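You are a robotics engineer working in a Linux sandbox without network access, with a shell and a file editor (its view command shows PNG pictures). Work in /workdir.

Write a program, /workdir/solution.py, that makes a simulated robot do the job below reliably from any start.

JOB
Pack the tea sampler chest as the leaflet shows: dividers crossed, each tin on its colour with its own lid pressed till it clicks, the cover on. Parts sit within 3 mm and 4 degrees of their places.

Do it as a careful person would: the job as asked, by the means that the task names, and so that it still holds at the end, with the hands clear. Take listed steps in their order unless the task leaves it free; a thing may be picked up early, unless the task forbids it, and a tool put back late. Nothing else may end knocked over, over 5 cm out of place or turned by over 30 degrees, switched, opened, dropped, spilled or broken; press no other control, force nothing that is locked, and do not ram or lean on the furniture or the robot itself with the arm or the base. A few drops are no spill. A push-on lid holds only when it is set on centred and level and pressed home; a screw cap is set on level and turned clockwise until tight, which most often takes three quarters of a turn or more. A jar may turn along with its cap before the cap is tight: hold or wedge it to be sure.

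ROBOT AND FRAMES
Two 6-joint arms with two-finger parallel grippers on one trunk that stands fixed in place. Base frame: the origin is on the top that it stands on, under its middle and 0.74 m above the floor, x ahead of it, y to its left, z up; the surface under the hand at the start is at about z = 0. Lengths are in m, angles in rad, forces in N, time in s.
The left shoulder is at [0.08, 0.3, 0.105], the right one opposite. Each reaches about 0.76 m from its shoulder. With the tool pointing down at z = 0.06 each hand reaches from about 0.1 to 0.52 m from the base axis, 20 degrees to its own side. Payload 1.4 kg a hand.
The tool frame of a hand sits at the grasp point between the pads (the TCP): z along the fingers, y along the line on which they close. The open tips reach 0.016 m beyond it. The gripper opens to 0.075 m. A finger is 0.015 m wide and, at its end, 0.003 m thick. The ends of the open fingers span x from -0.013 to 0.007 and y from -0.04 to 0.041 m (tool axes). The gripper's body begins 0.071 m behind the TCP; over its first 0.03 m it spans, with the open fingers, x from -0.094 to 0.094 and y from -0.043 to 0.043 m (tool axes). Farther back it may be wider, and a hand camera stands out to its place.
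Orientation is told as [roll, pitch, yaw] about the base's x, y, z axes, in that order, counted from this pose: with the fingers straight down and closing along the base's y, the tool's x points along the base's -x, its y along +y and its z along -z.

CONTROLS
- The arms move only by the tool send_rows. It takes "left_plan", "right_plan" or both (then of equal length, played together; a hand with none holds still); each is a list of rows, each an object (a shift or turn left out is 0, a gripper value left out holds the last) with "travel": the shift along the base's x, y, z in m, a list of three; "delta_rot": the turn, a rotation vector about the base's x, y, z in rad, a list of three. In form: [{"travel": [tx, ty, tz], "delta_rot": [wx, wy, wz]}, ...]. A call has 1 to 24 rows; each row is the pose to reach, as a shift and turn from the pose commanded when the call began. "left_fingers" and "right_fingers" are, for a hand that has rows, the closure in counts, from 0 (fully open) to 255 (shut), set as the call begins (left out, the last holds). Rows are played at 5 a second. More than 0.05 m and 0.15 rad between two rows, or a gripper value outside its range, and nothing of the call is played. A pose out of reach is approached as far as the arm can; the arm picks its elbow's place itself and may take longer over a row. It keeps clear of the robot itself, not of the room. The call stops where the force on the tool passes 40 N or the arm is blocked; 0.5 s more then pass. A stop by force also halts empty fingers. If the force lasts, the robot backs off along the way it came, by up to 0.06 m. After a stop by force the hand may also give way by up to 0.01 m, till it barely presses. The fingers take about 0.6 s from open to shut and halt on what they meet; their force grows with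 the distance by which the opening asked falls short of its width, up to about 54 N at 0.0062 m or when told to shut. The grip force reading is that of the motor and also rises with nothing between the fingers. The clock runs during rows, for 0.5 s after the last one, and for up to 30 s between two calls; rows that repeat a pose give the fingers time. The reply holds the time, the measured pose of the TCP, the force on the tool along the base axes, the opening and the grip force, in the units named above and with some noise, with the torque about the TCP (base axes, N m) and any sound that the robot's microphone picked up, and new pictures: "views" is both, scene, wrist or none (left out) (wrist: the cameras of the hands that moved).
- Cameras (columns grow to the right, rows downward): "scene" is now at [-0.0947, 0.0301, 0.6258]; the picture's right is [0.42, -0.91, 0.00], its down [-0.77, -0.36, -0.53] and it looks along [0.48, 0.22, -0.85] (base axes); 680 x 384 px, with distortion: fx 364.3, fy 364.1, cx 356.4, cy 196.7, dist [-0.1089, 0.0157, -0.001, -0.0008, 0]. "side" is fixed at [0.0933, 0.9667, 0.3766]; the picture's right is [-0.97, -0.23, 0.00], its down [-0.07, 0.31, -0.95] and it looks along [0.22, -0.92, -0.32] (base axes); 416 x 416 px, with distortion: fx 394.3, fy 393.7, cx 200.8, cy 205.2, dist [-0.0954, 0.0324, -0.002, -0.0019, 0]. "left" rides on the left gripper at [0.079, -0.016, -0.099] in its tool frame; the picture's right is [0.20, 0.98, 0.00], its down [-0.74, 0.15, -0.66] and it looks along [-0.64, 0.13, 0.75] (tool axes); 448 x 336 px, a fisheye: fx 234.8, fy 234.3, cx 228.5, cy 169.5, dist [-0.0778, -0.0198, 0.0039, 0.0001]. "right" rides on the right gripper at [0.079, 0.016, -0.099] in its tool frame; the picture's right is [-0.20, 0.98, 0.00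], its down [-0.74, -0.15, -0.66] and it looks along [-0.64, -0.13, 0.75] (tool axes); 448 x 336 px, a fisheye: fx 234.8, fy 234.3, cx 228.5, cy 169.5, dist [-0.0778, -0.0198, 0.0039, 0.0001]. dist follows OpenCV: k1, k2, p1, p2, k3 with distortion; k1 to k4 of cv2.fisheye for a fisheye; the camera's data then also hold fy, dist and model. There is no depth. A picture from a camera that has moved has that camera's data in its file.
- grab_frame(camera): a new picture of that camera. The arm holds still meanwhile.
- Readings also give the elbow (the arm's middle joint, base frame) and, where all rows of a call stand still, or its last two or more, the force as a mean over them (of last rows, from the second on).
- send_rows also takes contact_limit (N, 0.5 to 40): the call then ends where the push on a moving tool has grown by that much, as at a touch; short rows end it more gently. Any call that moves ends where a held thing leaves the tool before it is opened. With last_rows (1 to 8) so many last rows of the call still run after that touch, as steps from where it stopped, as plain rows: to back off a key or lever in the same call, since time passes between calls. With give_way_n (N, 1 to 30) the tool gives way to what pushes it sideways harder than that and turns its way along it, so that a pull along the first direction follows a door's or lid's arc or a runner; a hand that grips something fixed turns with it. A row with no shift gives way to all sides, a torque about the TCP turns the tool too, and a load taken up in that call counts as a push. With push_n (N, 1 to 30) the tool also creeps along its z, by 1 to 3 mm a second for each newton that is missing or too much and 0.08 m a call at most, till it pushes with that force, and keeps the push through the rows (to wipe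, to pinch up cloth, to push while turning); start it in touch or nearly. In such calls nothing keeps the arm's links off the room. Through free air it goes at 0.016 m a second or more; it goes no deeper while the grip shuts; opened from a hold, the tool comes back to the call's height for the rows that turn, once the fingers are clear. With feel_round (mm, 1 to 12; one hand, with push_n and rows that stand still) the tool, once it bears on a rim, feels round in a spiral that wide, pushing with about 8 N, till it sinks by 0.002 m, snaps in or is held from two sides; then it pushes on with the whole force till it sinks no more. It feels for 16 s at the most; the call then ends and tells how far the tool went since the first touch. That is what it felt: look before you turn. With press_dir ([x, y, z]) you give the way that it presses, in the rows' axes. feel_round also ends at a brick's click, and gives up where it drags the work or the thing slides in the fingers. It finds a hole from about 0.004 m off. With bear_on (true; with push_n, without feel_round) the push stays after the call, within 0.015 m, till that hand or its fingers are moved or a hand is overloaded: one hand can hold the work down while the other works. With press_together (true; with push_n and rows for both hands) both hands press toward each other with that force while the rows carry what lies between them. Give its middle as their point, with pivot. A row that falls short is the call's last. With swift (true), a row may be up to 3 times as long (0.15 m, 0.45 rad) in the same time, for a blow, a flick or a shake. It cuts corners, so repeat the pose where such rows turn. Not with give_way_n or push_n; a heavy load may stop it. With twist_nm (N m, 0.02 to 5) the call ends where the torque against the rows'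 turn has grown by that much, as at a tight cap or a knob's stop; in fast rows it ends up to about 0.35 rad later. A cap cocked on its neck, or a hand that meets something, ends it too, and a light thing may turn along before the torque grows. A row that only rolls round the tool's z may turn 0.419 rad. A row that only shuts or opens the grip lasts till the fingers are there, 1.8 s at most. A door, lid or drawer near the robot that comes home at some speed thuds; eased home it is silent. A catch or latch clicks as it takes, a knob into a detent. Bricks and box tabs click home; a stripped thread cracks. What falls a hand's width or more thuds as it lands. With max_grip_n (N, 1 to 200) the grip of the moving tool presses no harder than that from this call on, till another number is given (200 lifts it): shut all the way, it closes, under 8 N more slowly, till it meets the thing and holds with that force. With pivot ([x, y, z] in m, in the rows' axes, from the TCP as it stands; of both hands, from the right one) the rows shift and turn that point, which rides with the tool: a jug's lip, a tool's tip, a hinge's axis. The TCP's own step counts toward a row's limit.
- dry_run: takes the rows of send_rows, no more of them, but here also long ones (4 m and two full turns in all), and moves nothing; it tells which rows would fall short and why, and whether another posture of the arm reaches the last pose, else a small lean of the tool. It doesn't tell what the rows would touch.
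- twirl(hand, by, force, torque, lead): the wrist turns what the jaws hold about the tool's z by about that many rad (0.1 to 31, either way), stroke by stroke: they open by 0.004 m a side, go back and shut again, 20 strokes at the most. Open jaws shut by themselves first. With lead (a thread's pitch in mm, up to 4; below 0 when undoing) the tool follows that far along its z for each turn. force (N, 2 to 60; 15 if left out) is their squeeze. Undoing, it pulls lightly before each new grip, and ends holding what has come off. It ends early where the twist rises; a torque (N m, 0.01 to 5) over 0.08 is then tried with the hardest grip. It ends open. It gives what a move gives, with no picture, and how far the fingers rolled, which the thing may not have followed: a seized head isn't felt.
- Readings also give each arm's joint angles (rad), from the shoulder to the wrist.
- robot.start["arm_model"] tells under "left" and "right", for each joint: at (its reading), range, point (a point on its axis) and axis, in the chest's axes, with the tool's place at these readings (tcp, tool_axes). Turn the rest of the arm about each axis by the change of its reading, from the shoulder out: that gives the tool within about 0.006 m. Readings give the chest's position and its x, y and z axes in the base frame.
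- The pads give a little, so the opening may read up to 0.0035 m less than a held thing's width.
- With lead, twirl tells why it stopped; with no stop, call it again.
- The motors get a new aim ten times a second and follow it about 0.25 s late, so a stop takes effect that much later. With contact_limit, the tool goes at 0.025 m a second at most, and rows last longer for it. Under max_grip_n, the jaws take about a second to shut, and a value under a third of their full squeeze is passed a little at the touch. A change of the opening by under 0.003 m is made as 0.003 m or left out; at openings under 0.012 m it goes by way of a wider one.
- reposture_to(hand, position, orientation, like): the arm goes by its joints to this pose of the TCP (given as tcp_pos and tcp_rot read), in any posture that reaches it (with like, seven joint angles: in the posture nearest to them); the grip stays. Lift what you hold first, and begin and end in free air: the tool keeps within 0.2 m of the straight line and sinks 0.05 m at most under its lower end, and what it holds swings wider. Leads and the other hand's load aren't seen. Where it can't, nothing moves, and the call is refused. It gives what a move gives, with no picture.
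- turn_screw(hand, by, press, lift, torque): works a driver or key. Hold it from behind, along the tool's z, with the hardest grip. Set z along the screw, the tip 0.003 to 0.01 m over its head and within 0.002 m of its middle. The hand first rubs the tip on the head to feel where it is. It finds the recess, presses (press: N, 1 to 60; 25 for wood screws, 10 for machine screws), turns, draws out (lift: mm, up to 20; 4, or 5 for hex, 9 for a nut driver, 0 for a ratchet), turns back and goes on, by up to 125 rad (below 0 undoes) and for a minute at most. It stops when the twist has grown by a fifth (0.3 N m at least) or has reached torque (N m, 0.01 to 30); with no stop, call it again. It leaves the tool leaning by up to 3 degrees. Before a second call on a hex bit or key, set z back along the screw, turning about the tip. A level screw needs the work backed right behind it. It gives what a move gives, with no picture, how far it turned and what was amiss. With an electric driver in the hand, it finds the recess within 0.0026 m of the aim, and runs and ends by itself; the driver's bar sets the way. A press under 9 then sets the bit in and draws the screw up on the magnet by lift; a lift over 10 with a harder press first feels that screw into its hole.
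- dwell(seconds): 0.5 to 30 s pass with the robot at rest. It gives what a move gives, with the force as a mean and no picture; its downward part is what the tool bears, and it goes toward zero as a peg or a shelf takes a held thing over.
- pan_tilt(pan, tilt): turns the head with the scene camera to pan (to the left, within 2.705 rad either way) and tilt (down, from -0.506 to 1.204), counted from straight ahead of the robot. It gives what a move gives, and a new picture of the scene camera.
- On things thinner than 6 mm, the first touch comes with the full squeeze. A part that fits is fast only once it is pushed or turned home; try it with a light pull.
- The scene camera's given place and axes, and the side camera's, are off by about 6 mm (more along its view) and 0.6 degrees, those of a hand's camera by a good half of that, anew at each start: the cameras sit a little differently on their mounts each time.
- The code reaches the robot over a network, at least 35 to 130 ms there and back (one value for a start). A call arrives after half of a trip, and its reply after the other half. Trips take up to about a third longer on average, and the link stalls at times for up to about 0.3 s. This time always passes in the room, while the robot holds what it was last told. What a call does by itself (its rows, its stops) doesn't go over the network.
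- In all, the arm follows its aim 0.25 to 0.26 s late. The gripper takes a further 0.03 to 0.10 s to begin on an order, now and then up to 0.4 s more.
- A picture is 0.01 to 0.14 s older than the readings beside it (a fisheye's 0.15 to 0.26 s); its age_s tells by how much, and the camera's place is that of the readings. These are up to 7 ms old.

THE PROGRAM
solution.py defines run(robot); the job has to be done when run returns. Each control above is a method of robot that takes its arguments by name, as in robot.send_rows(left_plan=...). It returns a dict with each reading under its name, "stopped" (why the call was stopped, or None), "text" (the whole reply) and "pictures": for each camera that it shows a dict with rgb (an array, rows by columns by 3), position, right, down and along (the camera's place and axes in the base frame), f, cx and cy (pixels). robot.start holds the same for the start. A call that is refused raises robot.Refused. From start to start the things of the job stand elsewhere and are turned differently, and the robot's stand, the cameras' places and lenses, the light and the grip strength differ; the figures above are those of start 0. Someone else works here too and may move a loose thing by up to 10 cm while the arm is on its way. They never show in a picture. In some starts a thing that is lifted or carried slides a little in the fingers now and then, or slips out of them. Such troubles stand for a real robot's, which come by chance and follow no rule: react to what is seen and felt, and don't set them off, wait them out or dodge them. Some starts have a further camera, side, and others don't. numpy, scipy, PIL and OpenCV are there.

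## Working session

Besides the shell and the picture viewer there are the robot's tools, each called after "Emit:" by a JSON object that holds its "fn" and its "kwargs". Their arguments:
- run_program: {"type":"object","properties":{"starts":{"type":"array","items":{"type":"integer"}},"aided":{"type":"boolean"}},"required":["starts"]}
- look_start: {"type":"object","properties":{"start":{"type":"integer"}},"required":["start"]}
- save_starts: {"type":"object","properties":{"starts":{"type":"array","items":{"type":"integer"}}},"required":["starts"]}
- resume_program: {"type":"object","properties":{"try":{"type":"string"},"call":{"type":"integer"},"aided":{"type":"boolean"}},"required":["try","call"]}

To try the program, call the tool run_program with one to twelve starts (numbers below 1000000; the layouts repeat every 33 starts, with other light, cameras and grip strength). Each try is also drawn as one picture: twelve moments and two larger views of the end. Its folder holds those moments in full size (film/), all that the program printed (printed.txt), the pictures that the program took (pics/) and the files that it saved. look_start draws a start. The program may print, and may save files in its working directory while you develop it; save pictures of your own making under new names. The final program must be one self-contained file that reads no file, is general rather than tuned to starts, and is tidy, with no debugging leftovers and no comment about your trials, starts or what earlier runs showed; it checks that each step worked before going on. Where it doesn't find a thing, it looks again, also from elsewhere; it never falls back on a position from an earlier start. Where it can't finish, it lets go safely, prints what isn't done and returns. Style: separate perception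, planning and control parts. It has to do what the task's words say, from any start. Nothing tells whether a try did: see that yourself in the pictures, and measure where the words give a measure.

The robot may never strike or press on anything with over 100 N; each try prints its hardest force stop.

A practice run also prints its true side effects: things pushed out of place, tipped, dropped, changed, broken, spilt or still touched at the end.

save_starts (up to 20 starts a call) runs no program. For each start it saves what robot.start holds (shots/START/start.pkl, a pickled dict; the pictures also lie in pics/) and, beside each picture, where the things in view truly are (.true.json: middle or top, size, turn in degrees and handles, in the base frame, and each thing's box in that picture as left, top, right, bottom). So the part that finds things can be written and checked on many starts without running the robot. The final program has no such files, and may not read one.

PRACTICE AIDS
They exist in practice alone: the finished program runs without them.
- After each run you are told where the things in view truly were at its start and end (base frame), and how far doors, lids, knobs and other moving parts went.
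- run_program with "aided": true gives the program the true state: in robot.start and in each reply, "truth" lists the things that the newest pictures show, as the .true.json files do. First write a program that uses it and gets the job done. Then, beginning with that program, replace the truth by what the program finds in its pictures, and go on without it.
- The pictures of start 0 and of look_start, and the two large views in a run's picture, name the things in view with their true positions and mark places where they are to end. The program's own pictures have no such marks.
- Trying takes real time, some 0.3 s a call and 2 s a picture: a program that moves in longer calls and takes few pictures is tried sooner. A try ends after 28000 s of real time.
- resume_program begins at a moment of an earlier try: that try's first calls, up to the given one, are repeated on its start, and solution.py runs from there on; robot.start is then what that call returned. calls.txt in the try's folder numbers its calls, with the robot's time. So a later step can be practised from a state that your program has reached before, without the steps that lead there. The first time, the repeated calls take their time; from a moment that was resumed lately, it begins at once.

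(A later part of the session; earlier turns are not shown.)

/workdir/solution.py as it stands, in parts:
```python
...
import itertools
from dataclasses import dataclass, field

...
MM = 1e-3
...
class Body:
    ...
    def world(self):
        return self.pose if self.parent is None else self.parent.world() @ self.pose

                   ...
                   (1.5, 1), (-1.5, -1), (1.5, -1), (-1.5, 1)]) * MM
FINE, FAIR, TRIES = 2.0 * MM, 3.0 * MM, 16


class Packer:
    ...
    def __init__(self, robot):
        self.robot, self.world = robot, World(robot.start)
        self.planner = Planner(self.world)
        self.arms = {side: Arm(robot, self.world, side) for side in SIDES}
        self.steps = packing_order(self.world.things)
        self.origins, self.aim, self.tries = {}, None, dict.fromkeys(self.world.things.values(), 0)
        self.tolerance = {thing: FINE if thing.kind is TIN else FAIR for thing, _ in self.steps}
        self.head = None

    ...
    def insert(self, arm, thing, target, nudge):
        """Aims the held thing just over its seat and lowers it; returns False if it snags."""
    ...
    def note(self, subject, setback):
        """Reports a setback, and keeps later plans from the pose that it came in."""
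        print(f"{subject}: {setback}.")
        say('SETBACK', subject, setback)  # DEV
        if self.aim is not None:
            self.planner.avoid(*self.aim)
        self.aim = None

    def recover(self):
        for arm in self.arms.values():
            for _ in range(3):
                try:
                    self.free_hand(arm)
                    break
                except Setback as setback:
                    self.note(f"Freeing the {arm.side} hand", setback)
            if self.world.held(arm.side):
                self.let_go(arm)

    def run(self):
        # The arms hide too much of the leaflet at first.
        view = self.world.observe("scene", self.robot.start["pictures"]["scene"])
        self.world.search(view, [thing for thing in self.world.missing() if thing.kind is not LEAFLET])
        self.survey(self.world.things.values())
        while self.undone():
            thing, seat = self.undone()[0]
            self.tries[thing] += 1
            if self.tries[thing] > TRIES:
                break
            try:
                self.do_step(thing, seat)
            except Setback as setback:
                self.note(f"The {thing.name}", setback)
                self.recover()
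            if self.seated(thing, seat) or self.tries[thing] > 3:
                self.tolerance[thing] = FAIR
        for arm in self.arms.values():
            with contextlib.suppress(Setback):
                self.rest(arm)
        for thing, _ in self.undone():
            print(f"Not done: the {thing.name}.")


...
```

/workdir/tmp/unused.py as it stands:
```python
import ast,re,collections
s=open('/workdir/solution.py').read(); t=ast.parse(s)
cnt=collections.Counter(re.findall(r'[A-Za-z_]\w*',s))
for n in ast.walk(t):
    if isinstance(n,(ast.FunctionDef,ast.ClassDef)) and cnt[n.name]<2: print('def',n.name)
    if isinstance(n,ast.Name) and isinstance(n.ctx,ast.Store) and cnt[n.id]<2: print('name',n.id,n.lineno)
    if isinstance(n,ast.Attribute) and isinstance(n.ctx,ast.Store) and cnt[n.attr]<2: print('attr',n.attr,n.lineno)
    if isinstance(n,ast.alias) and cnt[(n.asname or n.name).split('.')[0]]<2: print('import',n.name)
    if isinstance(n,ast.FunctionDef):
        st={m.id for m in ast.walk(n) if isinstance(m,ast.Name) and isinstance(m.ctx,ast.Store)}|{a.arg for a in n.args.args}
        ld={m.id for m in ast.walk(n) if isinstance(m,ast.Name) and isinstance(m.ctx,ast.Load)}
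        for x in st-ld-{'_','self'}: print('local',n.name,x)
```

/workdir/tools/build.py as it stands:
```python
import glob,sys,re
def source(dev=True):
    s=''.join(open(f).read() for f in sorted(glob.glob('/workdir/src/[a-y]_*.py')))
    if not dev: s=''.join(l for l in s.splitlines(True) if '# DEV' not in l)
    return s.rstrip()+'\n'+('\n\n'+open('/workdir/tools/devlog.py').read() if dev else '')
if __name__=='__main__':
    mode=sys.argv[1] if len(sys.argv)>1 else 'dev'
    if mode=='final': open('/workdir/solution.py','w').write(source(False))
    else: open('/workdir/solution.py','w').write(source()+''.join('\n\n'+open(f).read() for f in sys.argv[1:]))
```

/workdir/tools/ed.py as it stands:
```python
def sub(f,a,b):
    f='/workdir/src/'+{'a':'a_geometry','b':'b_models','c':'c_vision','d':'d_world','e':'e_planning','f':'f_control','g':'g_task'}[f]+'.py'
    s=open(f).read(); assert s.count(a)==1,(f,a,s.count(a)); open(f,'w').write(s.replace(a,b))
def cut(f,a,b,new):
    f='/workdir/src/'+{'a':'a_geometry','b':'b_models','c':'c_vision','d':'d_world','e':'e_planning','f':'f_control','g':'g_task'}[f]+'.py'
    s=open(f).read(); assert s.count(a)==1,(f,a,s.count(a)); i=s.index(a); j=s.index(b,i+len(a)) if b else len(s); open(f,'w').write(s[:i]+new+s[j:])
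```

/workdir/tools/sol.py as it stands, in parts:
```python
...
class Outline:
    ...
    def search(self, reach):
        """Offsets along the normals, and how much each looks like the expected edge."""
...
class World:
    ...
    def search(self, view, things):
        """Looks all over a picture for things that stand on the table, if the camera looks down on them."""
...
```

Emit:
{"fn": "run_program", "kwargs": {"starts": [12,27,22,14], "aided": true}}

```text
start 12: the program ran to its end; ended at 910 s after 549 calls; force stops 0; side effects: none; picture: runs/059_start12/film.png
truly, at the start (base frame, m): sampler chest middle [0.198, 0.055, 0.021], turned 120.0 degrees; dark divider middle [0.218, 0.256, 0.025], turned -107.0 degrees; pale divider middle [0.268, 0.241, 0.025], turned -107.0 degrees; red tea tin middle [0.459, -0.036, 0.029], turned 70.0 degrees; yellow tea tin middle [0.386, 0.137, 0.029], turned -90.0 degrees; green tea tin middle [0.462, -0.158, 0.029], turned -21.0 degrees; blue tea tin middle [0.358, -0.049, 0.029], turned 34.0 degrees; chest cover middle [0.417, 0.279, 0.035], turned -85.0 degrees; red tin lid middle [0.249, -0.339, 0.008], turned 175.0 degrees; yellow tin lid middle [0.442, -0.334, 0.008], turned -68.0 degrees; green tin lid middle [0.238, -0.219, 0.008], turned 39.0 degrees; blue tin lid middle [0.226, -0.106, 0.008], turned 52.0 degrees; divider block middle [0.243, 0.249, 0.01], turned -107.0 degrees; leaflet middle [0.628, 0.154, 0.133], turned -93.0 degrees
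truly, at the end (base frame, m): sampler chest middle [0.198, 0.055, 0.021], turned 120.0 degrees; dark divider middle [0.198, 0.054, 0.025], turned 120.0 degrees; pale divider middle [0.198, 0.054, 0.025], turned 30.0 degrees; red tea tin middle [0.187, 0.011, 0.037], turned 85.0 degrees; yellow tea tin middle [0.156, 0.068, 0.037], turned -121.0 degrees; green tea tin middle [0.24, 0.041, 0.037], turned -8.0 degrees; blue tea tin middle [0.208, 0.098, 0.037], turned 60.0 degrees; chest cover middle [0.417, 0.279, 0.035], turned -85.0 degrees; red tin lid middle [0.187, 0.011, 0.063], turned -66.0 degrees; yellow tin lid middle [0.156, 0.068, 0.063], turned 6.0 degrees; green tin lid middle [0.24, 0.041, 0.064], turned -8.0 degrees; blue tin lid middle [0.226, -0.106, 0.008], turned 52.0 degrees; divider block middle [0.236, 0.251, 0.01], turned -106.0 degrees
FLIP green lid legs 1 tilt None
The green lid: stopped in row 5 (right hand): the held thing left the tool; the commanded pose is now the measured one.
FORGOT green lid found True believed 93 true 90
The green lid: stopped in row 5 (right hand): the held thing left the tool; the commanded pose is now the measured one.
Not done: the green lid.
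Not done: the blue lid.
Not done: the cover.
tins off r 0.8 y 1.0 g 1.4 b 205.5
calls 548 looks 191 cpu 133 t 909.5

start 27: the program ran to its end; ended at 769 s after 507 calls; force stops 0; side effects: none; picture: runs/059_start27/film.png
truly, at the start (base frame, m): sampler chest middle [0.226, 0.155, 0.021], turned -179.0 degrees; dark divider middle [0.181, 0.319, 0.025], turned -62.0 degrees; pale divider middle [0.227, 0.344, 0.025], turned -62.0 degrees; red tea tin middle [0.269, -0.068, 0.029], turned 71.0 degrees; yellow tea tin middle [0.155, -0.038, 0.029], turned 59.0 degrees; green tea tin middle [0.411, 0.097, 0.029], turned 179.0 degrees; blue tea tin middle [0.225, -0.15, 0.029], turned 179.0 degrees; chest cover middle [0.388, 0.333, 0.035], turned -98.0 degrees; red tin lid middle [0.361, -0.104, 0.008], turned -99.0 degrees; yellow tin lid middle [0.329, -0.186, 0.008], turned 95.0 degrees; green tin lid middle [0.47, -0.22, 0.008], turned -178.0 degrees; blue tin lid middle [0.264, -0.273, 0.008], turned -89.0 degrees; divider block middle [0.204, 0.332, 0.01], turned -62.0 degrees; leaflet middle [0.612, 0.049, 0.133], turned -82.0 degrees
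truly, at the end (base frame, m): sampler chest middle [0.226, 0.155, 0.021], turned -179.0 degrees; dark divider middle [0.227, 0.155, 0.025], turned 2.0 degrees; pale divider middle [0.226, 0.155, 0.025], turned -89.0 degrees; red tea tin middle [0.26, 0.125, 0.037], turned 57.0 degrees; yellow tea tin middle [0.196, 0.123, 0.037], turned 121.0 degrees; green tea tin middle [0.258, 0.187, 0.037], turned 135.0 degrees; blue tea tin middle [0.193, 0.184, 0.037], turned -149.0 degrees; chest cover middle [0.225, 0.156, 0.065], turned -178.0 degrees; red tin lid middle [0.26, 0.125, 0.063], turned -83.0 degrees; yellow tin lid middle [0.196, 0.123, 0.063], turned 127.0 degrees; green tin lid middle [0.258, 0.187, 0.063], turned 158.0 degrees; blue tin lid middle [0.193, 0.184, 0.063], turned -58.0 degrees; divider block middle [0.203, 0.331, 0.01], turned -62.0 degrees
The blue tin: the left arm cannot get down to it.
FLIP green lid legs 1 tilt None
FORGOT green lid found True believed 93 true 90
tins off r 0.7 y 2.3 g 0.7 b 1.2
calls 506 looks 172 cpu 95 t 769.2

start 22: the program ran to its end; ended at 951 s after 545 calls; force stops 0; side effects: none; picture: runs/059_start22/film.png
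truly, at the start (base frame, m): sampler chest middle [0.201, 0.175, 0.021], turned -12.0 degrees; dark divider middle [0.157, 0.407, 0.025], turned -111.0 degrees; pale divider middle [0.205, 0.389, 0.025], turned -111.0 degrees; red tea tin middle [0.262, -0.213, 0.029], turned 125.0 degrees; yellow tea tin middle [0.26, -0.063, 0.029], turned -32.0 degrees; green tea tin middle [0.356, 0.294, 0.029], turned -16.0 degrees; blue tea tin middle [0.061, 0.09, 0.029], turned -95.0 degrees; chest cover middle [0.362, 0.507, 0.035], turned 146.0 degrees; red tin lid middle [0.367, 0.132, 0.008], turned 171.0 degrees; yellow tin lid middle [0.138, 0.001, 0.008], turned 41.0 degrees; green tin lid middle [0.028, -0.124, 0.008], turned 161.0 degrees; blue tin lid middle [0.405, -0.022, 0.008], turned 161.0 degrees; leaflet middle [0.581, 0.118, 0.133], turned -83.0 degrees; divider block middle [0.181, 0.398, 0.01], turned -111.0 degrees
truly, at the end (base frame, m): sampler chest middle [0.201, 0.175, 0.021], turned -12.0 degrees; dark divider middle [0.201, 0.175, 0.025], turned 168.0 degrees; pale divider middle [0.201, 0.175, 0.025], turned 78.0 degrees; red tea tin middle [0.175, 0.211, 0.037], turned -173.0 degrees; yellow tea tin middle [0.239, 0.199, 0.037], turned 1.0 degrees; green tea tin middle [0.162, 0.152, 0.037], turned -103.0 degrees; blue tea tin middle [0.226, 0.14, 0.037], turned -121.0 degrees; chest cover middle [0.362, 0.507, 0.035], turned 146.0 degrees; red tin lid middle [0.175, 0.211, 0.063], turned -126.0 degrees; yellow tin lid middle [0.239, 0.199, 0.063], turned 60.0 degrees; green tin lid middle [0.252, -0.149, 0.008], turned -84.0 degrees; blue tin lid middle [0.405, -0.022, 0.008], turned 161.0 degrees; divider block middle [0.178, 0.398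, 0.01], turned -110.0 degrees
The red lid: it did not click.
pretend green lid: the right arm cannot get down to it.
pretend green lid: the right arm cannot get down to it.
FLIP green lid legs 3 tilt None
FORGOT green lid found True believed 93 true 90
Not done: the green lid.
Not done: the blue lid.
Not done: the cover.
tins off r 1.0 y 0.8 g 313.7 b 239.7
calls 544 looks 193 cpu 231 t 950.6

start 14: the program ran to its end; ended at 800 s after 514 calls; force stops 0; side effects: none; picture: runs/059_start14/film.png
truly, at the start (base frame, m): sampler chest middle [0.38, 0.172, 0.021], turned 85.0 degrees; dark divider middle [0.167, 0.364, 0.025], turned -89.0 degrees; pale divider middle [0.219, 0.365, 0.025], turned -89.0 degrees; red tea tin middle [0.342, -0.081, 0.029], turned -152.0 degrees; yellow tea tin middle [0.254, -0.187, 0.029], turned 131.0 degrees; green tea tin middle [0.144, -0.072, 0.029], turned -87.0 degrees; blue tea tin middle [0.19, 0.034, 0.029], turned 154.0 degrees; chest cover middle [0.406, 0.391, 0.035], turned -100.0 degrees; red tin lid middle [0.159, 0.154, 0.008], turned -107.0 degrees; yellow tin lid middle [0.136, -0.185, 0.008], turned -140.0 degrees; green tin lid middle [0.502, -0.165, 0.008], turned 118.0 degrees; blue tin lid middle [0.456, -0.053, 0.008], turned 66.0 degrees; divider block middle [0.193, 0.365, 0.01], turned -89.0 degrees; leaflet middle [0.631, 0.109, 0.133], turned -93.0 degrees
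truly, at the end (base frame, m): sampler chest middle [0.38, 0.172, 0.021], turned 85.0 degrees; dark divider middle [0.38, 0.173, 0.025], turned 86.0 degrees; pale divider middle [0.38, 0.173, 0.025], turned 176.0 degrees; red tea tin middle [0.346, 0.142, 0.037], turned -127.0 degrees; yellow tea tin middle [0.351, 0.208, 0.037], turned 171.0 degrees; green tea tin middle [0.408, 0.137, 0.037], turned -32.0 degrees; blue tea tin middle [0.413, 0.203, 0.037], turned -106.0 degrees; chest cover middle [0.379, 0.172, 0.065], turned -95.0 degrees; red tin lid middle [0.346, 0.142, 0.063], turned -126.0 degrees; yellow tin lid middle [0.351, 0.208, 0.063], turned -131.0 degrees; green tin lid middle [0.408, 0.137, 0.063], turned 144.0 degrees; blue tin lid middle [0.413, 0.203, 0.063], turned 62.0 degrees; divider block middle [0.191, 0.364, 0.01], turned -89.0 degrees
pretend yellow lid: the fingers did not get round it.
FLIP yellow lid legs 2 tilt None
FORGOT yellow lid found True believed 93 true 94
tins off r 0.5 y 1.4 g 0.4 b 1.2
calls 513 looks 173 cpu 121 t 800.0
```

```bash
cd /workdir && cp tmp/final_v2.py solution.py; for s in 12 22 14 27; do echo == $s; n=$(grep -n RESULT runs/059_start$s/notes.txt | cut -d: -f1); tail -n +$n runs/059_start$s/notes.txt | grep -E "^\[[0-9/]+\] ([a-z]+ lid|SETBACK|RESULT|FORGOT)|  left \[|  down \[" | head -48 | cut -c1-100; done
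```

```text
== 12
[309/105] RESULT green lid 1 None
[312/106] green lid right 10 0.9 seat [0.  0.  6.5] 0 0
[315/108] green lid right 135 1.9 spot [0.  0.  6.9] 180 93
[332/115] SETBACK The green lid stopped in row 5 (right hand): the held thing left the tool; the com
[338/116] green lid right 10 0.9 seat [0.  0.  6.5] 0 0
[341/118] green lid left 145 4.2 spot [0.  0.  6.9] 180 93
[364/127]   down [ 0.5 -0.2 -1.   0.3  0.4  0.1]
[368/128]   left [  4.  -32.9 -27.9 -78.2 -60.   56.9] False
[368/128] green lid right 10 2.1 seat [0.  0.  6.5] 0 0
[374/130] green lid right 135 5.3 spot [0.  0.  6.9] 180 93
[395/139]   down [ 0.8 -0.   0.9 -0.1 -0.3  0.3]
[399/140]   left [ 1.8  0.3  0.6 -0.  -0.   0.1] False
[408/144] FORGOT
[408/144] green lid left 35 8.3 spot [0.  0.  6.9] 93 0
[434/153]   down [ 1.3 -4.   4.3 -1.7 -0.2 -0.2]
[438/154]   left [   1.5   -3.8   15.  -127.3 -127.3   -0. ] False
[438/154] green lid left 145 10.6 spot [0.  0.  6.9] 180 93
[460/163]   down [ 0.9 -0.6 -1.  -0.2  0.3  0.1]
[464/164]   left [ 0.8 -0.8  0.1 -0.1  0.1  0.1] False
[464/164] green lid right 35 7.7 spot [0.  0.  6.9] 93 0
[487/173]   down [0.3 0.1 3.1 1.2 0.2 0.5]
[491/174]   left [-0.2  0.3  0.   0.   0.   0. ] False
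[491/174] green lid right 10 0.6 seat [0.  0.  6.5] 0 0
[505/179] SETBACK The green lid stopped in row 5 (right hand): the held thing left the tool; the com
[509/180] green lid left 30 2.5 seat [0.  0.  6.5] 0 0
[541/190]   down [ 0.  -0.4  0.8 -0.2 -0.3 -0.8]
[545/191]   left [-0.   0.   1.2  0.1  0.  -0. ] False
== 22
[336/109] RESULT green lid 3 None
[339/110] green lid right 20 1.4 seat [0.  0.  6.5] 0 0
[342/112] green lid right 135 1.7 spot [ 0.  -0.   6.9] 180 93
[365/121]   down [-2.5  1.3  0.1 -0.   0.6  0. ]
[369/122]   left [  -5.7   40.5  -27.9   43.  -103.8  -98.5] False
[369/122] green lid right 20 1.1 seat [0.  0.  6.5] 0 0
[373/124] green lid right 135 1.8 spot [ 0.  -0.   6.9] 180 93
[394/133]   down [-2.9  0.6  0.2  0.2  0.4 -0. ]
[398/134]   left [-2.6  0.2 -0.4  0.9  0.   0.9] False
[404/136] FORGOT
[404/136] green lid right 85 0.7 spot [0.  0.  6.9] 93 93
[423/145]   down [-0.3 -0.1 -0.8 -0.   0.3  0.1]
[427/146]   left [-0.2  0.5  0.   0.   0.  -0.3] False
[427/146] green lid right 35 6.3 spot [0.  0.  6.9] 93 0
[449/155]   down [-1.8  1.2  1.8  0.5  0.6 -0.4]
[453/156]   left [  -2.1    1.8   15.  -103.2  147.4    0. ] False
[453/156] green lid right 135 4.4 spot [0.  0.  6.9] 180 93
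[475/165]   down [ 0.2  0.3  1.   0.   0.3 -0.1]
[479/166]   left [ 0.3  0.3 -0.   0.   0.   0. ] True
[483/167] green lid right 20 1.4 seat [0.  0.  6.5] 0 0
[486/169] green lid right 135 2.2 spot [0.  0.  6.9] 180 93
[506/178]   down [-0.2  0.1 -0.6  0.2  0.5  0. ]
[510/179]   left [  -7.6   36.8  -27.9   30.4 -113.6 -107.8] False
[510/179] green lid right 20 1.1 seat [0.  0.  6.5] 0 0
[514/181] green lid right 135 1.8 spot [ 0.  -0.   6.9] 180 93
[534/190]   down [-2.   0.9 -0.2  0.4  0.3  0. ]
[538/191]   left [  -5.9   39.1  -27.9   43.  -103.8  -98.5] False
[538/191] green lid right 20 1.1 seat [0.  0.  6.5] 0 0
== 14
[280/95] RESULT yellow lid 2 None
[283/96] yellow lid left 30 2.1 seat [-0.   0.   6.5] 0 0
[287/98] yellow lid right 135 2.3 spot [0.  0.  6.9] 180 93
[311/107]   down [-0.1  1.3  0.9  0.8  0.2 -0.3]
[315/108]   left [-0.9  1.7  0.5 -0.4 -0.  -0.7] False
[325/112] FORGOT
[325/112] yellow lid left 35 7.5 spot [0.  0.  6.9] 93 0
[348/121]   down [-0.3 -1.4  3.2 -0.4  0.1 -0.2]
[352/122]   left [-0.6 -1.3  0.   0.   0.  -0. ] False
[352/122] yellow lid left 20 0.7 seat [-0.   0.   6.5] 0 0
[377/131]   down [ 0.  -0.2  0.8  0.   0.1 -0.2]
[381/132]   left [-0.   0.   1.2  0.2  0.2  0. ] False
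[392/134] green lid right 30 3.3 seat [0.  0.  6.5] 0 0
[424/144]   down [ 0.4  0.4  0.4  0.4 -0.1 -0. ]
[428/145]   left [ 0.   0.   1.  -0.1  0.2  0. ] False
[445/147] blue lid left 30 2.1 seat [0.  0.  6.5] 0 0
[467/156]   down [-0.1  0.3  0.7  0.   0.3 -0.1]
[471/157]   left [-0.  -0.   1.3  0.2 -0.1  0. ] False
[507/171]   down [-0.5  0.1  0.1  0.  -0.4 -0.1]
[511/173]   left [-0.5  0.   0.   0.   0.  -0.1] False
== 27
[310/106] RESULT green lid 1 None
[313/107] green lid left 20 1.1 seat [0.  0.  6.5] 0 0
[317/109] green lid right 135 2.6 spot [ 0.  -0.   6.9] 180 93
[341/118]   down [ 0.  -0.3 -0.7  0.1  0.2 -0.2]
[345/119]   left [-0.1 -0.6  0.1  0.8  0.   0.8] False
[356/123] FORGOT
[356/123] green lid left 35 7.5 spot [0.  0.  6.9] 93 0
[376/132]   down [ 2.   0.3  4.1  0.  -0.8 -0. ]
[380/133]   left [2.2 0.4 0.  0.  0.  0. ] False
[380/133] green lid left 20 0.8 seat [0.  0.  6.5] 0 0
[406/143]   down [ 0.3 -0.3  0.   0.2  0.2 -0.2]
[410/144]   left [ 0.   0.   1.1 -0.   0.   0. ] False
[422/146] blue lid right 20 2.6 seat [0.  0.  6.5] 0 0
[446/155]   down [-0.4  0.2  0.4  0.1  0.1 -0.1]
[450/156]   left [-0.  -0.   1.1 -0.2  0.2 -0. ] False
[499/170]   down [-0.5  0.7 -1.2 -0.3 -0.1  0.2]
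[503/172]   left [-0.9  0.8  0.   0.   0.   0.2] False
```

```bash
cd /workdir && cat > tmp/h12.py <<'EOF'
import re,glob
rows=[]
for f in sorted(glob.glob('/workdir/runs/0[45]*/notes.txt')):
    L=open(f).read().split('\n'); plan=None; tr=None; down=None
    for i,l in enumerate(L):
        m=re.match(r'\[\S+\] (\w+) lid (left|right) (-?\d+) \S+ (\w+) \[.*\] (\d+) (\d+)',l)
        if m: plan=m.groups(); tr=None; down=None; sh=plan[0][0]+'l'; continue
        if not plan or plan[5] not in('93','90','92','91'): continue
        m=re.search(sh+r' \[(.*?)\] yaw \S+ tilt (\d+)/(\S+)',l)
        if m and 'truth' in l:
            if down is None: tr=m.groups()
            else: after=m.group(3)
        if '   down [' in l: down=l.split('down')[1]; after='?'
        if '   left [' in l and down:
            print(f[14:26],plan[1:3],plan[4:],'before',tr,'down',down,'after',after, 'FELL' if '-27.' in l or 'True' in l else ''); plan=None
EOF
python3 tmp/h12.py
```

```text
049_start134 ('right', '145') ('180', '90') before ('-0.3  0.9  1.1', '90', '90') down  [ 4.4  1.   0.5  0.3 -1.7  1.2] after 94 
049_start134 ('left', '75') ('91', '90') before ('-1.7 -1.2 -0. ', '90', '90') down  [-0.   1.   0.5  0.1  0.  -0.1] after 180 FELL
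049_start134 ('left', '145') ('180', '90') before (' 0.  -2.1 -0.5', '90', '91') down  [ 0.3 -1.1 -0.   0.2  0.  -0. ] after 94 
050_start1/n ('right', '145') ('180', '93') before ('1.4 2.4 0.1', '93', '87') down  [ 0.6  1.7  0.6  0.1 -0.2  0.3] after 180 FELL
050_start1/n ('left', '135') ('180', '93') before ('-0.3 -0.9  1.3', '93', '86') down  [-0.   1.   1.8  0.1  0.  -0.3] after 180 FELL
050_start1/n ('right', '145') ('180', '93') before (' 0.9 -1.4 -0.3', '93', '94') down  [ 1.8  0.2  0.2  0.2 -0.4 -0.1] after 90 
050_start12/ ('right', '135') ('180', '93') before ('0.7 0.5 1.7', '93', '86') down  [-0.7 -0.1  2.1 -0.2  0.2 -0.2] after ? FELL
050_start12/ ('right', '135') ('180', '93') before None down  [ 0.9  1.3  2.6  0.4 -0.1  0.1] after ? FELL
050_start5/n ('left', '145') ('180', '93') before ('-0.1 -3.1 -0.9', '93', '87') down  [ 1.9  0.1 -0.3  0.5 -0.1  0.1] after 180 FELL
050_start5/n ('right', '135') ('180', '93') before ('-0.4 -3.3 -0.3', '180', '0') down  [-0.1  0.3  0.2  0.2  0.3 -0.1] after ? 
050_start5/n ('right', '135') ('180', '93') before ('-0.5 -0.1  3.1', '93', '87') down  [-0.1 -0.6  4.6 -0.3  0.1 -0.3] after 180 FELL
050_start5/n ('right', '135') ('180', '93') before ('-0.1 -1.4  0.6', '93', '93') down  [-0.1  0.6 11.2  0.4  0.1  0.1] after ? FELL
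050_start5/n ('right', '145') ('180', '93') before None down  [ 1.3  0.9 -0.   0.  -0.2  0.1] after ? FELL
053_start1/n ('right', '145') ('180', '93') before (' 1.   2.4 -0.5', '93', '87') down  [-0.   0.2  0.   0.1  0.1  0.1] after 180 FELL
053_start1/n ('right', '145') ('180', '93') before (' 1.7  0.3 -0.6', '93', '93') down  [-0.   0.5 -0.1 -0.1 -0.   0.2] after 90 
053_start12/ ('left', '135') ('180', '93') before ('0.6 0.6 1.2', '93', '87') down  [ 2.1 -0.8  3.6 -0.5 -0.4  0.1] after 180 FELL
053_start12/ ('left', '135') ('180', '93') before (' 0.9  1.8 -2. ', '92', '93') down  [ 1.9 -1.   4.4 -0.5 -0.9  0. ] after 90 
053_start20/ ('left', '145') ('180', '93') before ('-1.8 -1.7  0. ', '93', '86') down  [-0.6  0.   0.6  0.3 -0.2 -0.3] after 180 FELL
053_start20/ ('right', '145') ('180', '93') before (' 0.5  4.2 -0.1', '93', '94') down  [0.7 0.5 0.4 0.3 0.  0.3] after 180 FELL
053_start20/ ('left', '145') ('180', '93') before ('-1.2 -0.9 -0.1', '92', '93') down  [-0.5 -0.1  0.4 -0.5 -0.2 -0.2] after 180 FELL
053_start27/ ('left', '135') ('180', '93') before ('-3.6 -1.8  0.9', '93', '80') down  [-1.5 -0.1  2.3 -0.   0.4  0.1] after ? FELL
053_start5/n ('left', '145') ('180', '93') before (' 0.7 -3.7 -1. ', '93', '87') down  [ 1.3 -0.5 -0.5  0.1 -0.4 -0.2] after ? FELL
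053_start5/n ('right', '145') ('180', '93') before (' 0.4 -0.  -0.1', '93', '94') down  [-0.3  0.   0.4 -0.   0.1  0. ] after 94 
053_start9/n ('right', '135') ('180', '93') before (' 0.7 -0.4  2.2', '93', '86') down  [ 0.4  1.   2.6  0.3  0.  -0.2] after 180 FELL
053_start9/n ('right', '145') ('180', '93') before (' 0.1  3.1 -0.3', '93', '94') down  [-0.2  0.   0.2 -0.2  0.3 -0. ] after 94 
054_start20/ ('left', '135') ('180', '92') before ('0.7 2.  1.5', '91', '88') down  [-1.8 -2.3  1.9 -0.6  0.7  0.1] after 180 FELL
054_start20/ ('left', '135') ('180', '92') before (' 0.4  0.6 -2.2', '92', '92') down  [-0.9 -0.6 -1.7  0.2  0.6  0.2] after ? FELL
054_start20/ ('left', '135') ('180', '92') before (' 0.6  1.2 -1.5', '92', '92') down  [-1.8 -0.2 -1.  -0.1  0.4  0.2] after 94 
054_start20/ ('right', '65') ('92', '92') before ('-2.   0.5  0.7', '92', '90') down  [ 0.  -0.5  1.2  0.1 -0.   0.1] after 180 FELL
054_start20/ ('left', '135') ('180', '92') before ('-0.6  0.4 -0.6', '92', '92') down  [-0.6 -0.6 -0.1 -0.   0.2  0. ] after 180 FELL
054_start20/ ('left', '135') ('180', '92') before ('-1.   0.9 -1.7', '92', '92') down  [-0.9 -0.1 -1.2 -0.2 -0.1 -0.1] after ? FELL
054_start22/ ('left', '145') ('180', '92') before (' 4.8  1.1 -3.8', '92', '88') down  [ 0.3  1.4 -0.3  0.1  0.1  0.1] after 180 FELL
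054_start22/ ('right', '135') ('180', '92') before ('-0.3  0.8  0.1', '91', '92') down  [-0.2 -0.3  0.5  0.6  0.5 -0.3] after 90 
054_start27/ ('right', '135') ('180', '92') before ('-0.3  0.4  2. ', '91', '88') down  [-1.3  1.3  2.4  1.   0.8 -0.1] after ? FELL
054_start27/ ('right', '135') ('180', '92') before ('-1.  -0.8 -1.2', '92', '92') down  [-0.9  0.2 -0.7 -0.   0.3  0.1] after 94 
054_start3/n ('right', '145') ('180', '92') before ('-0.6  1.8  0.1', '92', '87') down  [ 1.7 -1.2  0.6 -0.3 -0.1 -0.2] after 180 FELL
054_start3/n ('right', '145') ('180', '92') before (' 0.  -0.3  0.8', '92', '93') down  [-1.1  0.1  1.3 -0.   0.   0.3] after 90 
054_start30/ ('right', '135') ('180', '92') before (' 2.8 -1.3  2.8', '91', '88') down  [-0.8  2.4  3.2  0.7  0.4 -0.2] after ? FELL
054_start30/ ('right', '135') ('180', '92') before (' 1.6 -1.7 -0.3', '92', '92') down  [-0.5  0.3  0.2 -0.1  0.4 -0.1] after 94 
054_start30/ ('right', '85') ('93', '92') before (' 4.7  0.3 -0.4', '92', '92') down  [-0.6 -0.9  0.1 -0.  -0.   0.1] after 180 FELL
054_start30/ ('right', '135') ('180', '92') before (' 5.3 -1.6 -1.6', '92', '92') down  [-1.1 -1.2 -1.1 -0.   0.1 -0.1] after 90 
054_start30/ ('right', '85') ('92', '92') before (' 3.2  2.1 -0.9', '92', '91') down  [-0.1 -0.3 -0.4 -0.1 -0.1 -0. ] after 91 
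058_start1/n ('right', '135') ('180', '93') before ('2.  0.1 2.2', '92', '87') down  [ 0.2  0.9  2.6  0.7  0.6 -0.2] after ? FELL
058_start1/n ('right', '135') ('180', '93') before ('-0.9  0.4 -1. ', '93', '93') down  [ 0.4  0.2 -0.5  0.3  0.8 -0.1] after 94 
058_start20/ ('left', '135') ('180', '93') before ('2.4 2.9 2.3', '93', '87') down  [-1.5 -2.   2.8 -0.5  0.7  0.2] after ? FELL
058_start20/ ('left', '135') ('180', '93') before (' 0.2  2.6 -0. ', '93', '93') down  [-0.5 -0.5  0.4 -0.   0.4  0. ] after ? FELL
058_start20/ ('left', '135') ('180', '93') before (' 0.6  2.4 -1.1', '93', '93') down  [-1.1 -1.1 -0.6  0.   0.4 -0.1] after 180 FELL
058_start20/ ('left', '135') ('180', '93') before (' 0.7  3.  -1.2', '93', '93') down  [-1.  -0.6 -0.7 -0.1  0.3 -0. ] after ? FELL
058_start20/ ('left', '135') ('180', '93') before ('0.8 0.5 0.1', '93', '93') down  [-0.4 -0.1  0.6 -0.   0.3  0. ] after 94 
058_start30/ ('right', '135') ('180', '93') before (' 3.5 -2.1  3.7', '91', '88') down  [-0.7  1.9  3.9  1.6  0.1 -0.3] after 180 FELL
058_start30/ ('right', '135') ('180', '93') before (' 1.9 -0.4 -0. ', '93', '93') down  [-1.3  0.6  0.4  0.3  0.6 -0.1] after ? FELL
058_start30/ ('right', '135') ('180', '93') before (' 2.2 -0.7  0.4', '93', '93') down  [-1.7  1.4  0.9  0.4  0.3 -0. ] after 180 FELL
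058_start30/ ('right', '135') ('180', '93') before (' 2.  -1.1  0.2', '93', '93') down  [ 0.2  1.1  0.6  0.3  0.2 -0.2] after 91 
058_start5/n ('right', '135') ('180', '93') before (' 0.4 -0.1  0.7', '93', '87') down  [-0.8 -0.7  1.2 -0.  -0.2 -0.3] after ? FELL
058_start5/n ('left', '145') ('180', '93') before (' 0.7 -1.9 -0.6', '93', '94') down  [ 0.2  0.3 -0.1  0.2 -0.1 -0.1] after 180 FELL
058_start5/n ('right', '135') ('180', '93') before ('-0.7 -1.5 -1.7', '93', '93') down  [-0.1 -0.9 -1.2 -0.2  0.3  0. ] after 94 
058_start5/n ('right', '85') ('93', '93') before ('-0.9 -0.8 -0.9', '93', '93') down  [-0.1  0.9 -0.4 -0.3  0.   0.2] after 180 FELL
058_start5/n ('right', '135') ('180', '93') before ('-1.   0.9 -0.9', '93', '94') down  [-0.7  1.2 -0.4 -0.  -0.1  0.1] after 180 FELL
058_start5/n ('left', '145') ('180', '93') before (' 1.  -2.4 -0.7', '93', '93') down  [-0.7  0.3 -0.2  0.2  0.1 -0.3] after 180 FELL
058_start5/n ('right', '135') ('180', '93') before ('-1.9  0.3 -1.1', '93', '93') down  [-0.9  0.7 -0.6  0.1  0.1 -0.1] after ? FELL
058_start5/n ('left', '145') ('180', '93') before (' 1.2 -1.9 -0.6', '93', '93') down  [-0.8 -0.6 -0.1  0.1  0.2 -0.5] after 180 FELL
058_start5/n ('right', '135') ('180', '93') before ('-2.2 -1.2 -1. ', '93', '93') down  [-1.  -0.1 -0.6 -0.2  0.6  0. ] after 92 
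058_start5/n ('right', '85') ('92', '93') before ('-1.9 -1.5 -0.5', '93', '92') down  [-0.  -1.2 -0.  -0.5  0.2 -0. ] after 94 
059_start12/ ('right', '135') ('180', '93') before ('1.5 0.1 2.2', '93', '86') down  [-0.3 -0.2  2.6  0.2 -0.2  0.1] after ? FELL
059_start12/ ('left', '145') ('180', '93') before ('-0.3 -2.3 -2.5', '93', '93') down  [ 0.5 -0.2 -1.   0.3  0.4  0.1] after 180 FELL
059_start12/ ('right', '135') ('180', '93') before ('1.5 1.6 0.5', '93', '93') down  [ 0.8 -0.   0.9 -0.1 -0.3  0.3] after 90 
059_start12/ ('left', '145') ('180', '93') before (' 6.1  3.6 -1.5', '93', '93') down  [ 0.9 -0.6 -1.  -0.2  0.3  0.1] after 89 
059_start14/ ('right', '145') ('180', '93') before (' 1.4  2.2 -0.4', '93', '86') down  [ 0.5  0.   0.1  0.1  0.1 -0.1] after ? FELL
059_start14/ ('right', '135') ('180', '93') before (' 0.6 -1.   0.5', '92', '93') down  [-0.1  1.3  0.9  0.8  0.2 -0.3] after 94 
059_start22/ ('left', '145') ('180', '93') before (' 5.7  0.1 -3.1', '93', '88') down  [-0.2  0.  -0.6  0.2 -0.1  0. ] after ? FELL
059_start22/ ('right', '135') ('180', '93') before ('-1.2 -0.4 -0.4', '93', '93') down  [-2.5  1.3  0.1 -0.   0.6  0. ] after ? FELL
059_start22/ ('right', '135') ('180', '93') before ('-0.6 -0.1 -0.2', '93', '93') down  [-2.9  0.6  0.2  0.2  0.4 -0. ] after 90 
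059_start22/ ('right', '85') ('93', '93') before ('-0.8  0.5 -0.2', '93', '89') down  [-0.3 -0.1 -0.8 -0.   0.3  0.1] after 90 
059_start22/ ('right', '135') ('180', '93') before ('0.3 1.4 0.5', '93', '93') down  [ 0.2  0.3  1.   0.   0.3 -0.1] after 180 FELL
059_start22/ ('right', '135') ('180', '93') before (' 0.6  0.1 -1. ', '93', '93') down  [-0.2  0.1 -0.6  0.2  0.5  0. ] after 180 FELL
059_start22/ ('right', '135') ('180', '93') before ('-1.1  0.8 -0.7', '93', '93') down  [-2.   0.9 -0.2  0.4  0.3  0. ] after 180 FELL
059_start27/ ('right', '135') ('180', '93') before ('-0.3  0.6  2. ', '92', '87') down  [-1.4  1.5  2.4  0.9  0.7  0.2] after ? FELL
059_start27/ ('right', '135') ('180', '93') before ('-0.9 -0.2 -1.2', '93', '93') down  [ 0.  -0.3 -0.7  0.1  0.2 -0.2] after 90 
```

```bash
cd /workdir && cat > tmp/e16.py <<'EOF'
import sys; sys.path.insert(0,'/workdir/tools')
from ed import *
sub('g','''FINE, FAIR, TRIES = 2.0 * MM, 3.0 * MM, 16
''','''FINE, FAIR = 2.0 * MM, 3.0 * MM
# After how many tries with one thing, or setbacks among them, the job is given up.
MOST_TRIES, MOST_SETBACKS = 40, 14
''')
sub('g','''        self.origins, self.aim, self.tries = {}, None, dict.fromkeys(self.world.things.values(), 0)
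''','''        self.origins, self.aim, self.tries, self.setbacks = {}, None, Counter(), Counter()
''')
sub('g','''            if self.tries[thing] > TRIES:
''','''            if self.tries[thing] > MOST_TRIES or self.setbacks[thing] >= MOST_SETBACKS:
''')
sub('g','''            except Setback as setback:
                self.note(f"The {thing.name}", setback)
''','''            except Setback as setback:
                self.setbacks[thing] += 1
                self.note(f"The {thing.name}", setback)
''')
sub('a','''from dataclasses''','''from collections import Counter
from dataclasses''')
EOF
python3 tmp/e16.py && python3 tools/build.py final && python3 -m py_compile solution.py && python3 tmp/unused.py; awk 'length>120' solution.py | wc -l; grep -nE "DEV|truth|pickle|imwrite|say\(" solution.py; cp solution.py tmp/final_v3.py; diff tmp/final_v2.py solution.py; head -30 solution.py; md5sum solution.py
```

```text
0
7a8
> from collections import Counter
474c475,476
<         return [(np.eye(4), self.kind.period)] + [(TIN.lying(), 2 * np.pi)] * (self.fallen and self.kind is TIN)
---
>         may_lie = self.fallen and self.kind in (TIN, LID)
>         return [(np.eye(4), self.kind.period)] + [(self.kind.lying(), 2 * np.pi)] * may_lie
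874,875c876,877
<         """Likely poses of a thing, with the parts that ride on it, the best first."""
<         pose = thing.pose
---
>         """The likeliest poses of a thing in each of its postures, with the parts that ride on it."""
>         pose, likeliest = thing.pose, []
877c879,881
<         matches = [self._match(thing, parts, seed, *posture) for seed in seeds for posture in thing.postures()]
---
>         for posture in thing.postures():
>             matches = [self._match(thing, parts, seed, *posture) for seed in seeds]
>             likeliest += sorted((match for match in matches if match[0] > 0.1), key=lambda match: -match[0])[:3]
879c883
<         return sorted((match for match in matches if match[0] > 0.1), key=lambda match: -match[0])
---
>         return likeliest
1046c1050,1051
<         things = [thing for thing in self.known() if thing in self.belief.poses() and self._telling(thing, name)]
---
>         unsure = [thing for thing in self.known() if thing.lost or thing in self.belief.poses()]
>         things = [thing for thing in unsure if self._telling(thing, name)]
1108c1113
<         for score, pose in table.candidates(thing, parts, others)[:3]:
---
>         for score, pose in table.candidates(thing, parts, others):
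1118,1119c1123,1127
<                 if on_its_side(pose) and not self._orient_tin(view, thing, others + parts):
<                     merit = 0.0
---
>                 if on_its_side(pose) and thing.kind is TIN:
>                     merit *= self._orient_tin(view, thing, others + parts)
>                 elif on_its_side(pose):
>                     # From afar, a lid that lies flat can look like one on its edge.
>                     merit *= 0.85 * (norm(middle - view.camera.world()[:3, 3])[0] < 0.3)
1593a1602,1604
>     def has_lost(self, thing):
>         return self.limb.width < 0.3 * thing.kind.grip_width
> 
1622c1633,1635
< FINE, FAIR, TRIES = 2.0 * MM, 3.0 * MM, 16
---
> FINE, FAIR = 2.0 * MM, 3.0 * MM
> # After how many tries with one thing, or setbacks among them, the job is given up.
> MOST_TRIES, MOST_SETBACKS = 40, 14
1633c1646
<         self.origins, self.aim, self.tries = {}, None, dict.fromkeys(self.world.things.values(), 0)
---
>         self.origins, self.aim, self.tries, self.setbacks = {}, None, Counter(), Counter()
1737c1750
<         if arm.limb.width < 0.3 * thing.kind.grip_width:
---
>         if arm.has_lost(thing):
1877,1878c1890,1894
<         if thing is not None and arm.limb.width < 0.3 * thing.kind.grip_width:
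<             self.dropped(thing)
---
>         if thing is not None:
>             # Fingers that have lost their load take a moment to meet.
>             arm.wait(2)
>             if arm.has_lost(thing):
>                 self.dropped(thing)
1925c1941
<             if self.tries[thing] > TRIES:
---
>             if self.tries[thing] > MOST_TRIES or self.setbacks[thing] >= MOST_SETBACKS:
1929a1946
>                 self.setbacks[thing] += 1
"""Packs the tea sampler chest: dividers, tins, lids and cover, in the leaflet's order.

The file has five parts: geometry, the models of the robot and the things, perception,
planning and control.  Lengths are in metres, angles in radians, poses are 4 x 4 matrices.
"""
import contextlib
import itertools
from collections import Counter
from dataclasses import dataclass, field

import cv2
import numpy as np
from scipy.linalg import block_diag
from scipy.ndimage import gaussian_filter1d, maximum_filter1d, uniform_filter1d
from scipy.spatial import ConvexHull
from scipy.spatial.transform import Rotation

# ======================================================================================
# Geometry
# ======================================================================================

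MM = 1e-3
DEG = np.pi / 180


def rigid(rotation=None, position=(0, 0, 0)):
    pose = np.eye(4)
    if rotation is not None:
        pose[:3, :3] = rotation
    pose[:3, 3] = position
2960a4f58d158a4a711bff9f1c2add05  solution.py
```

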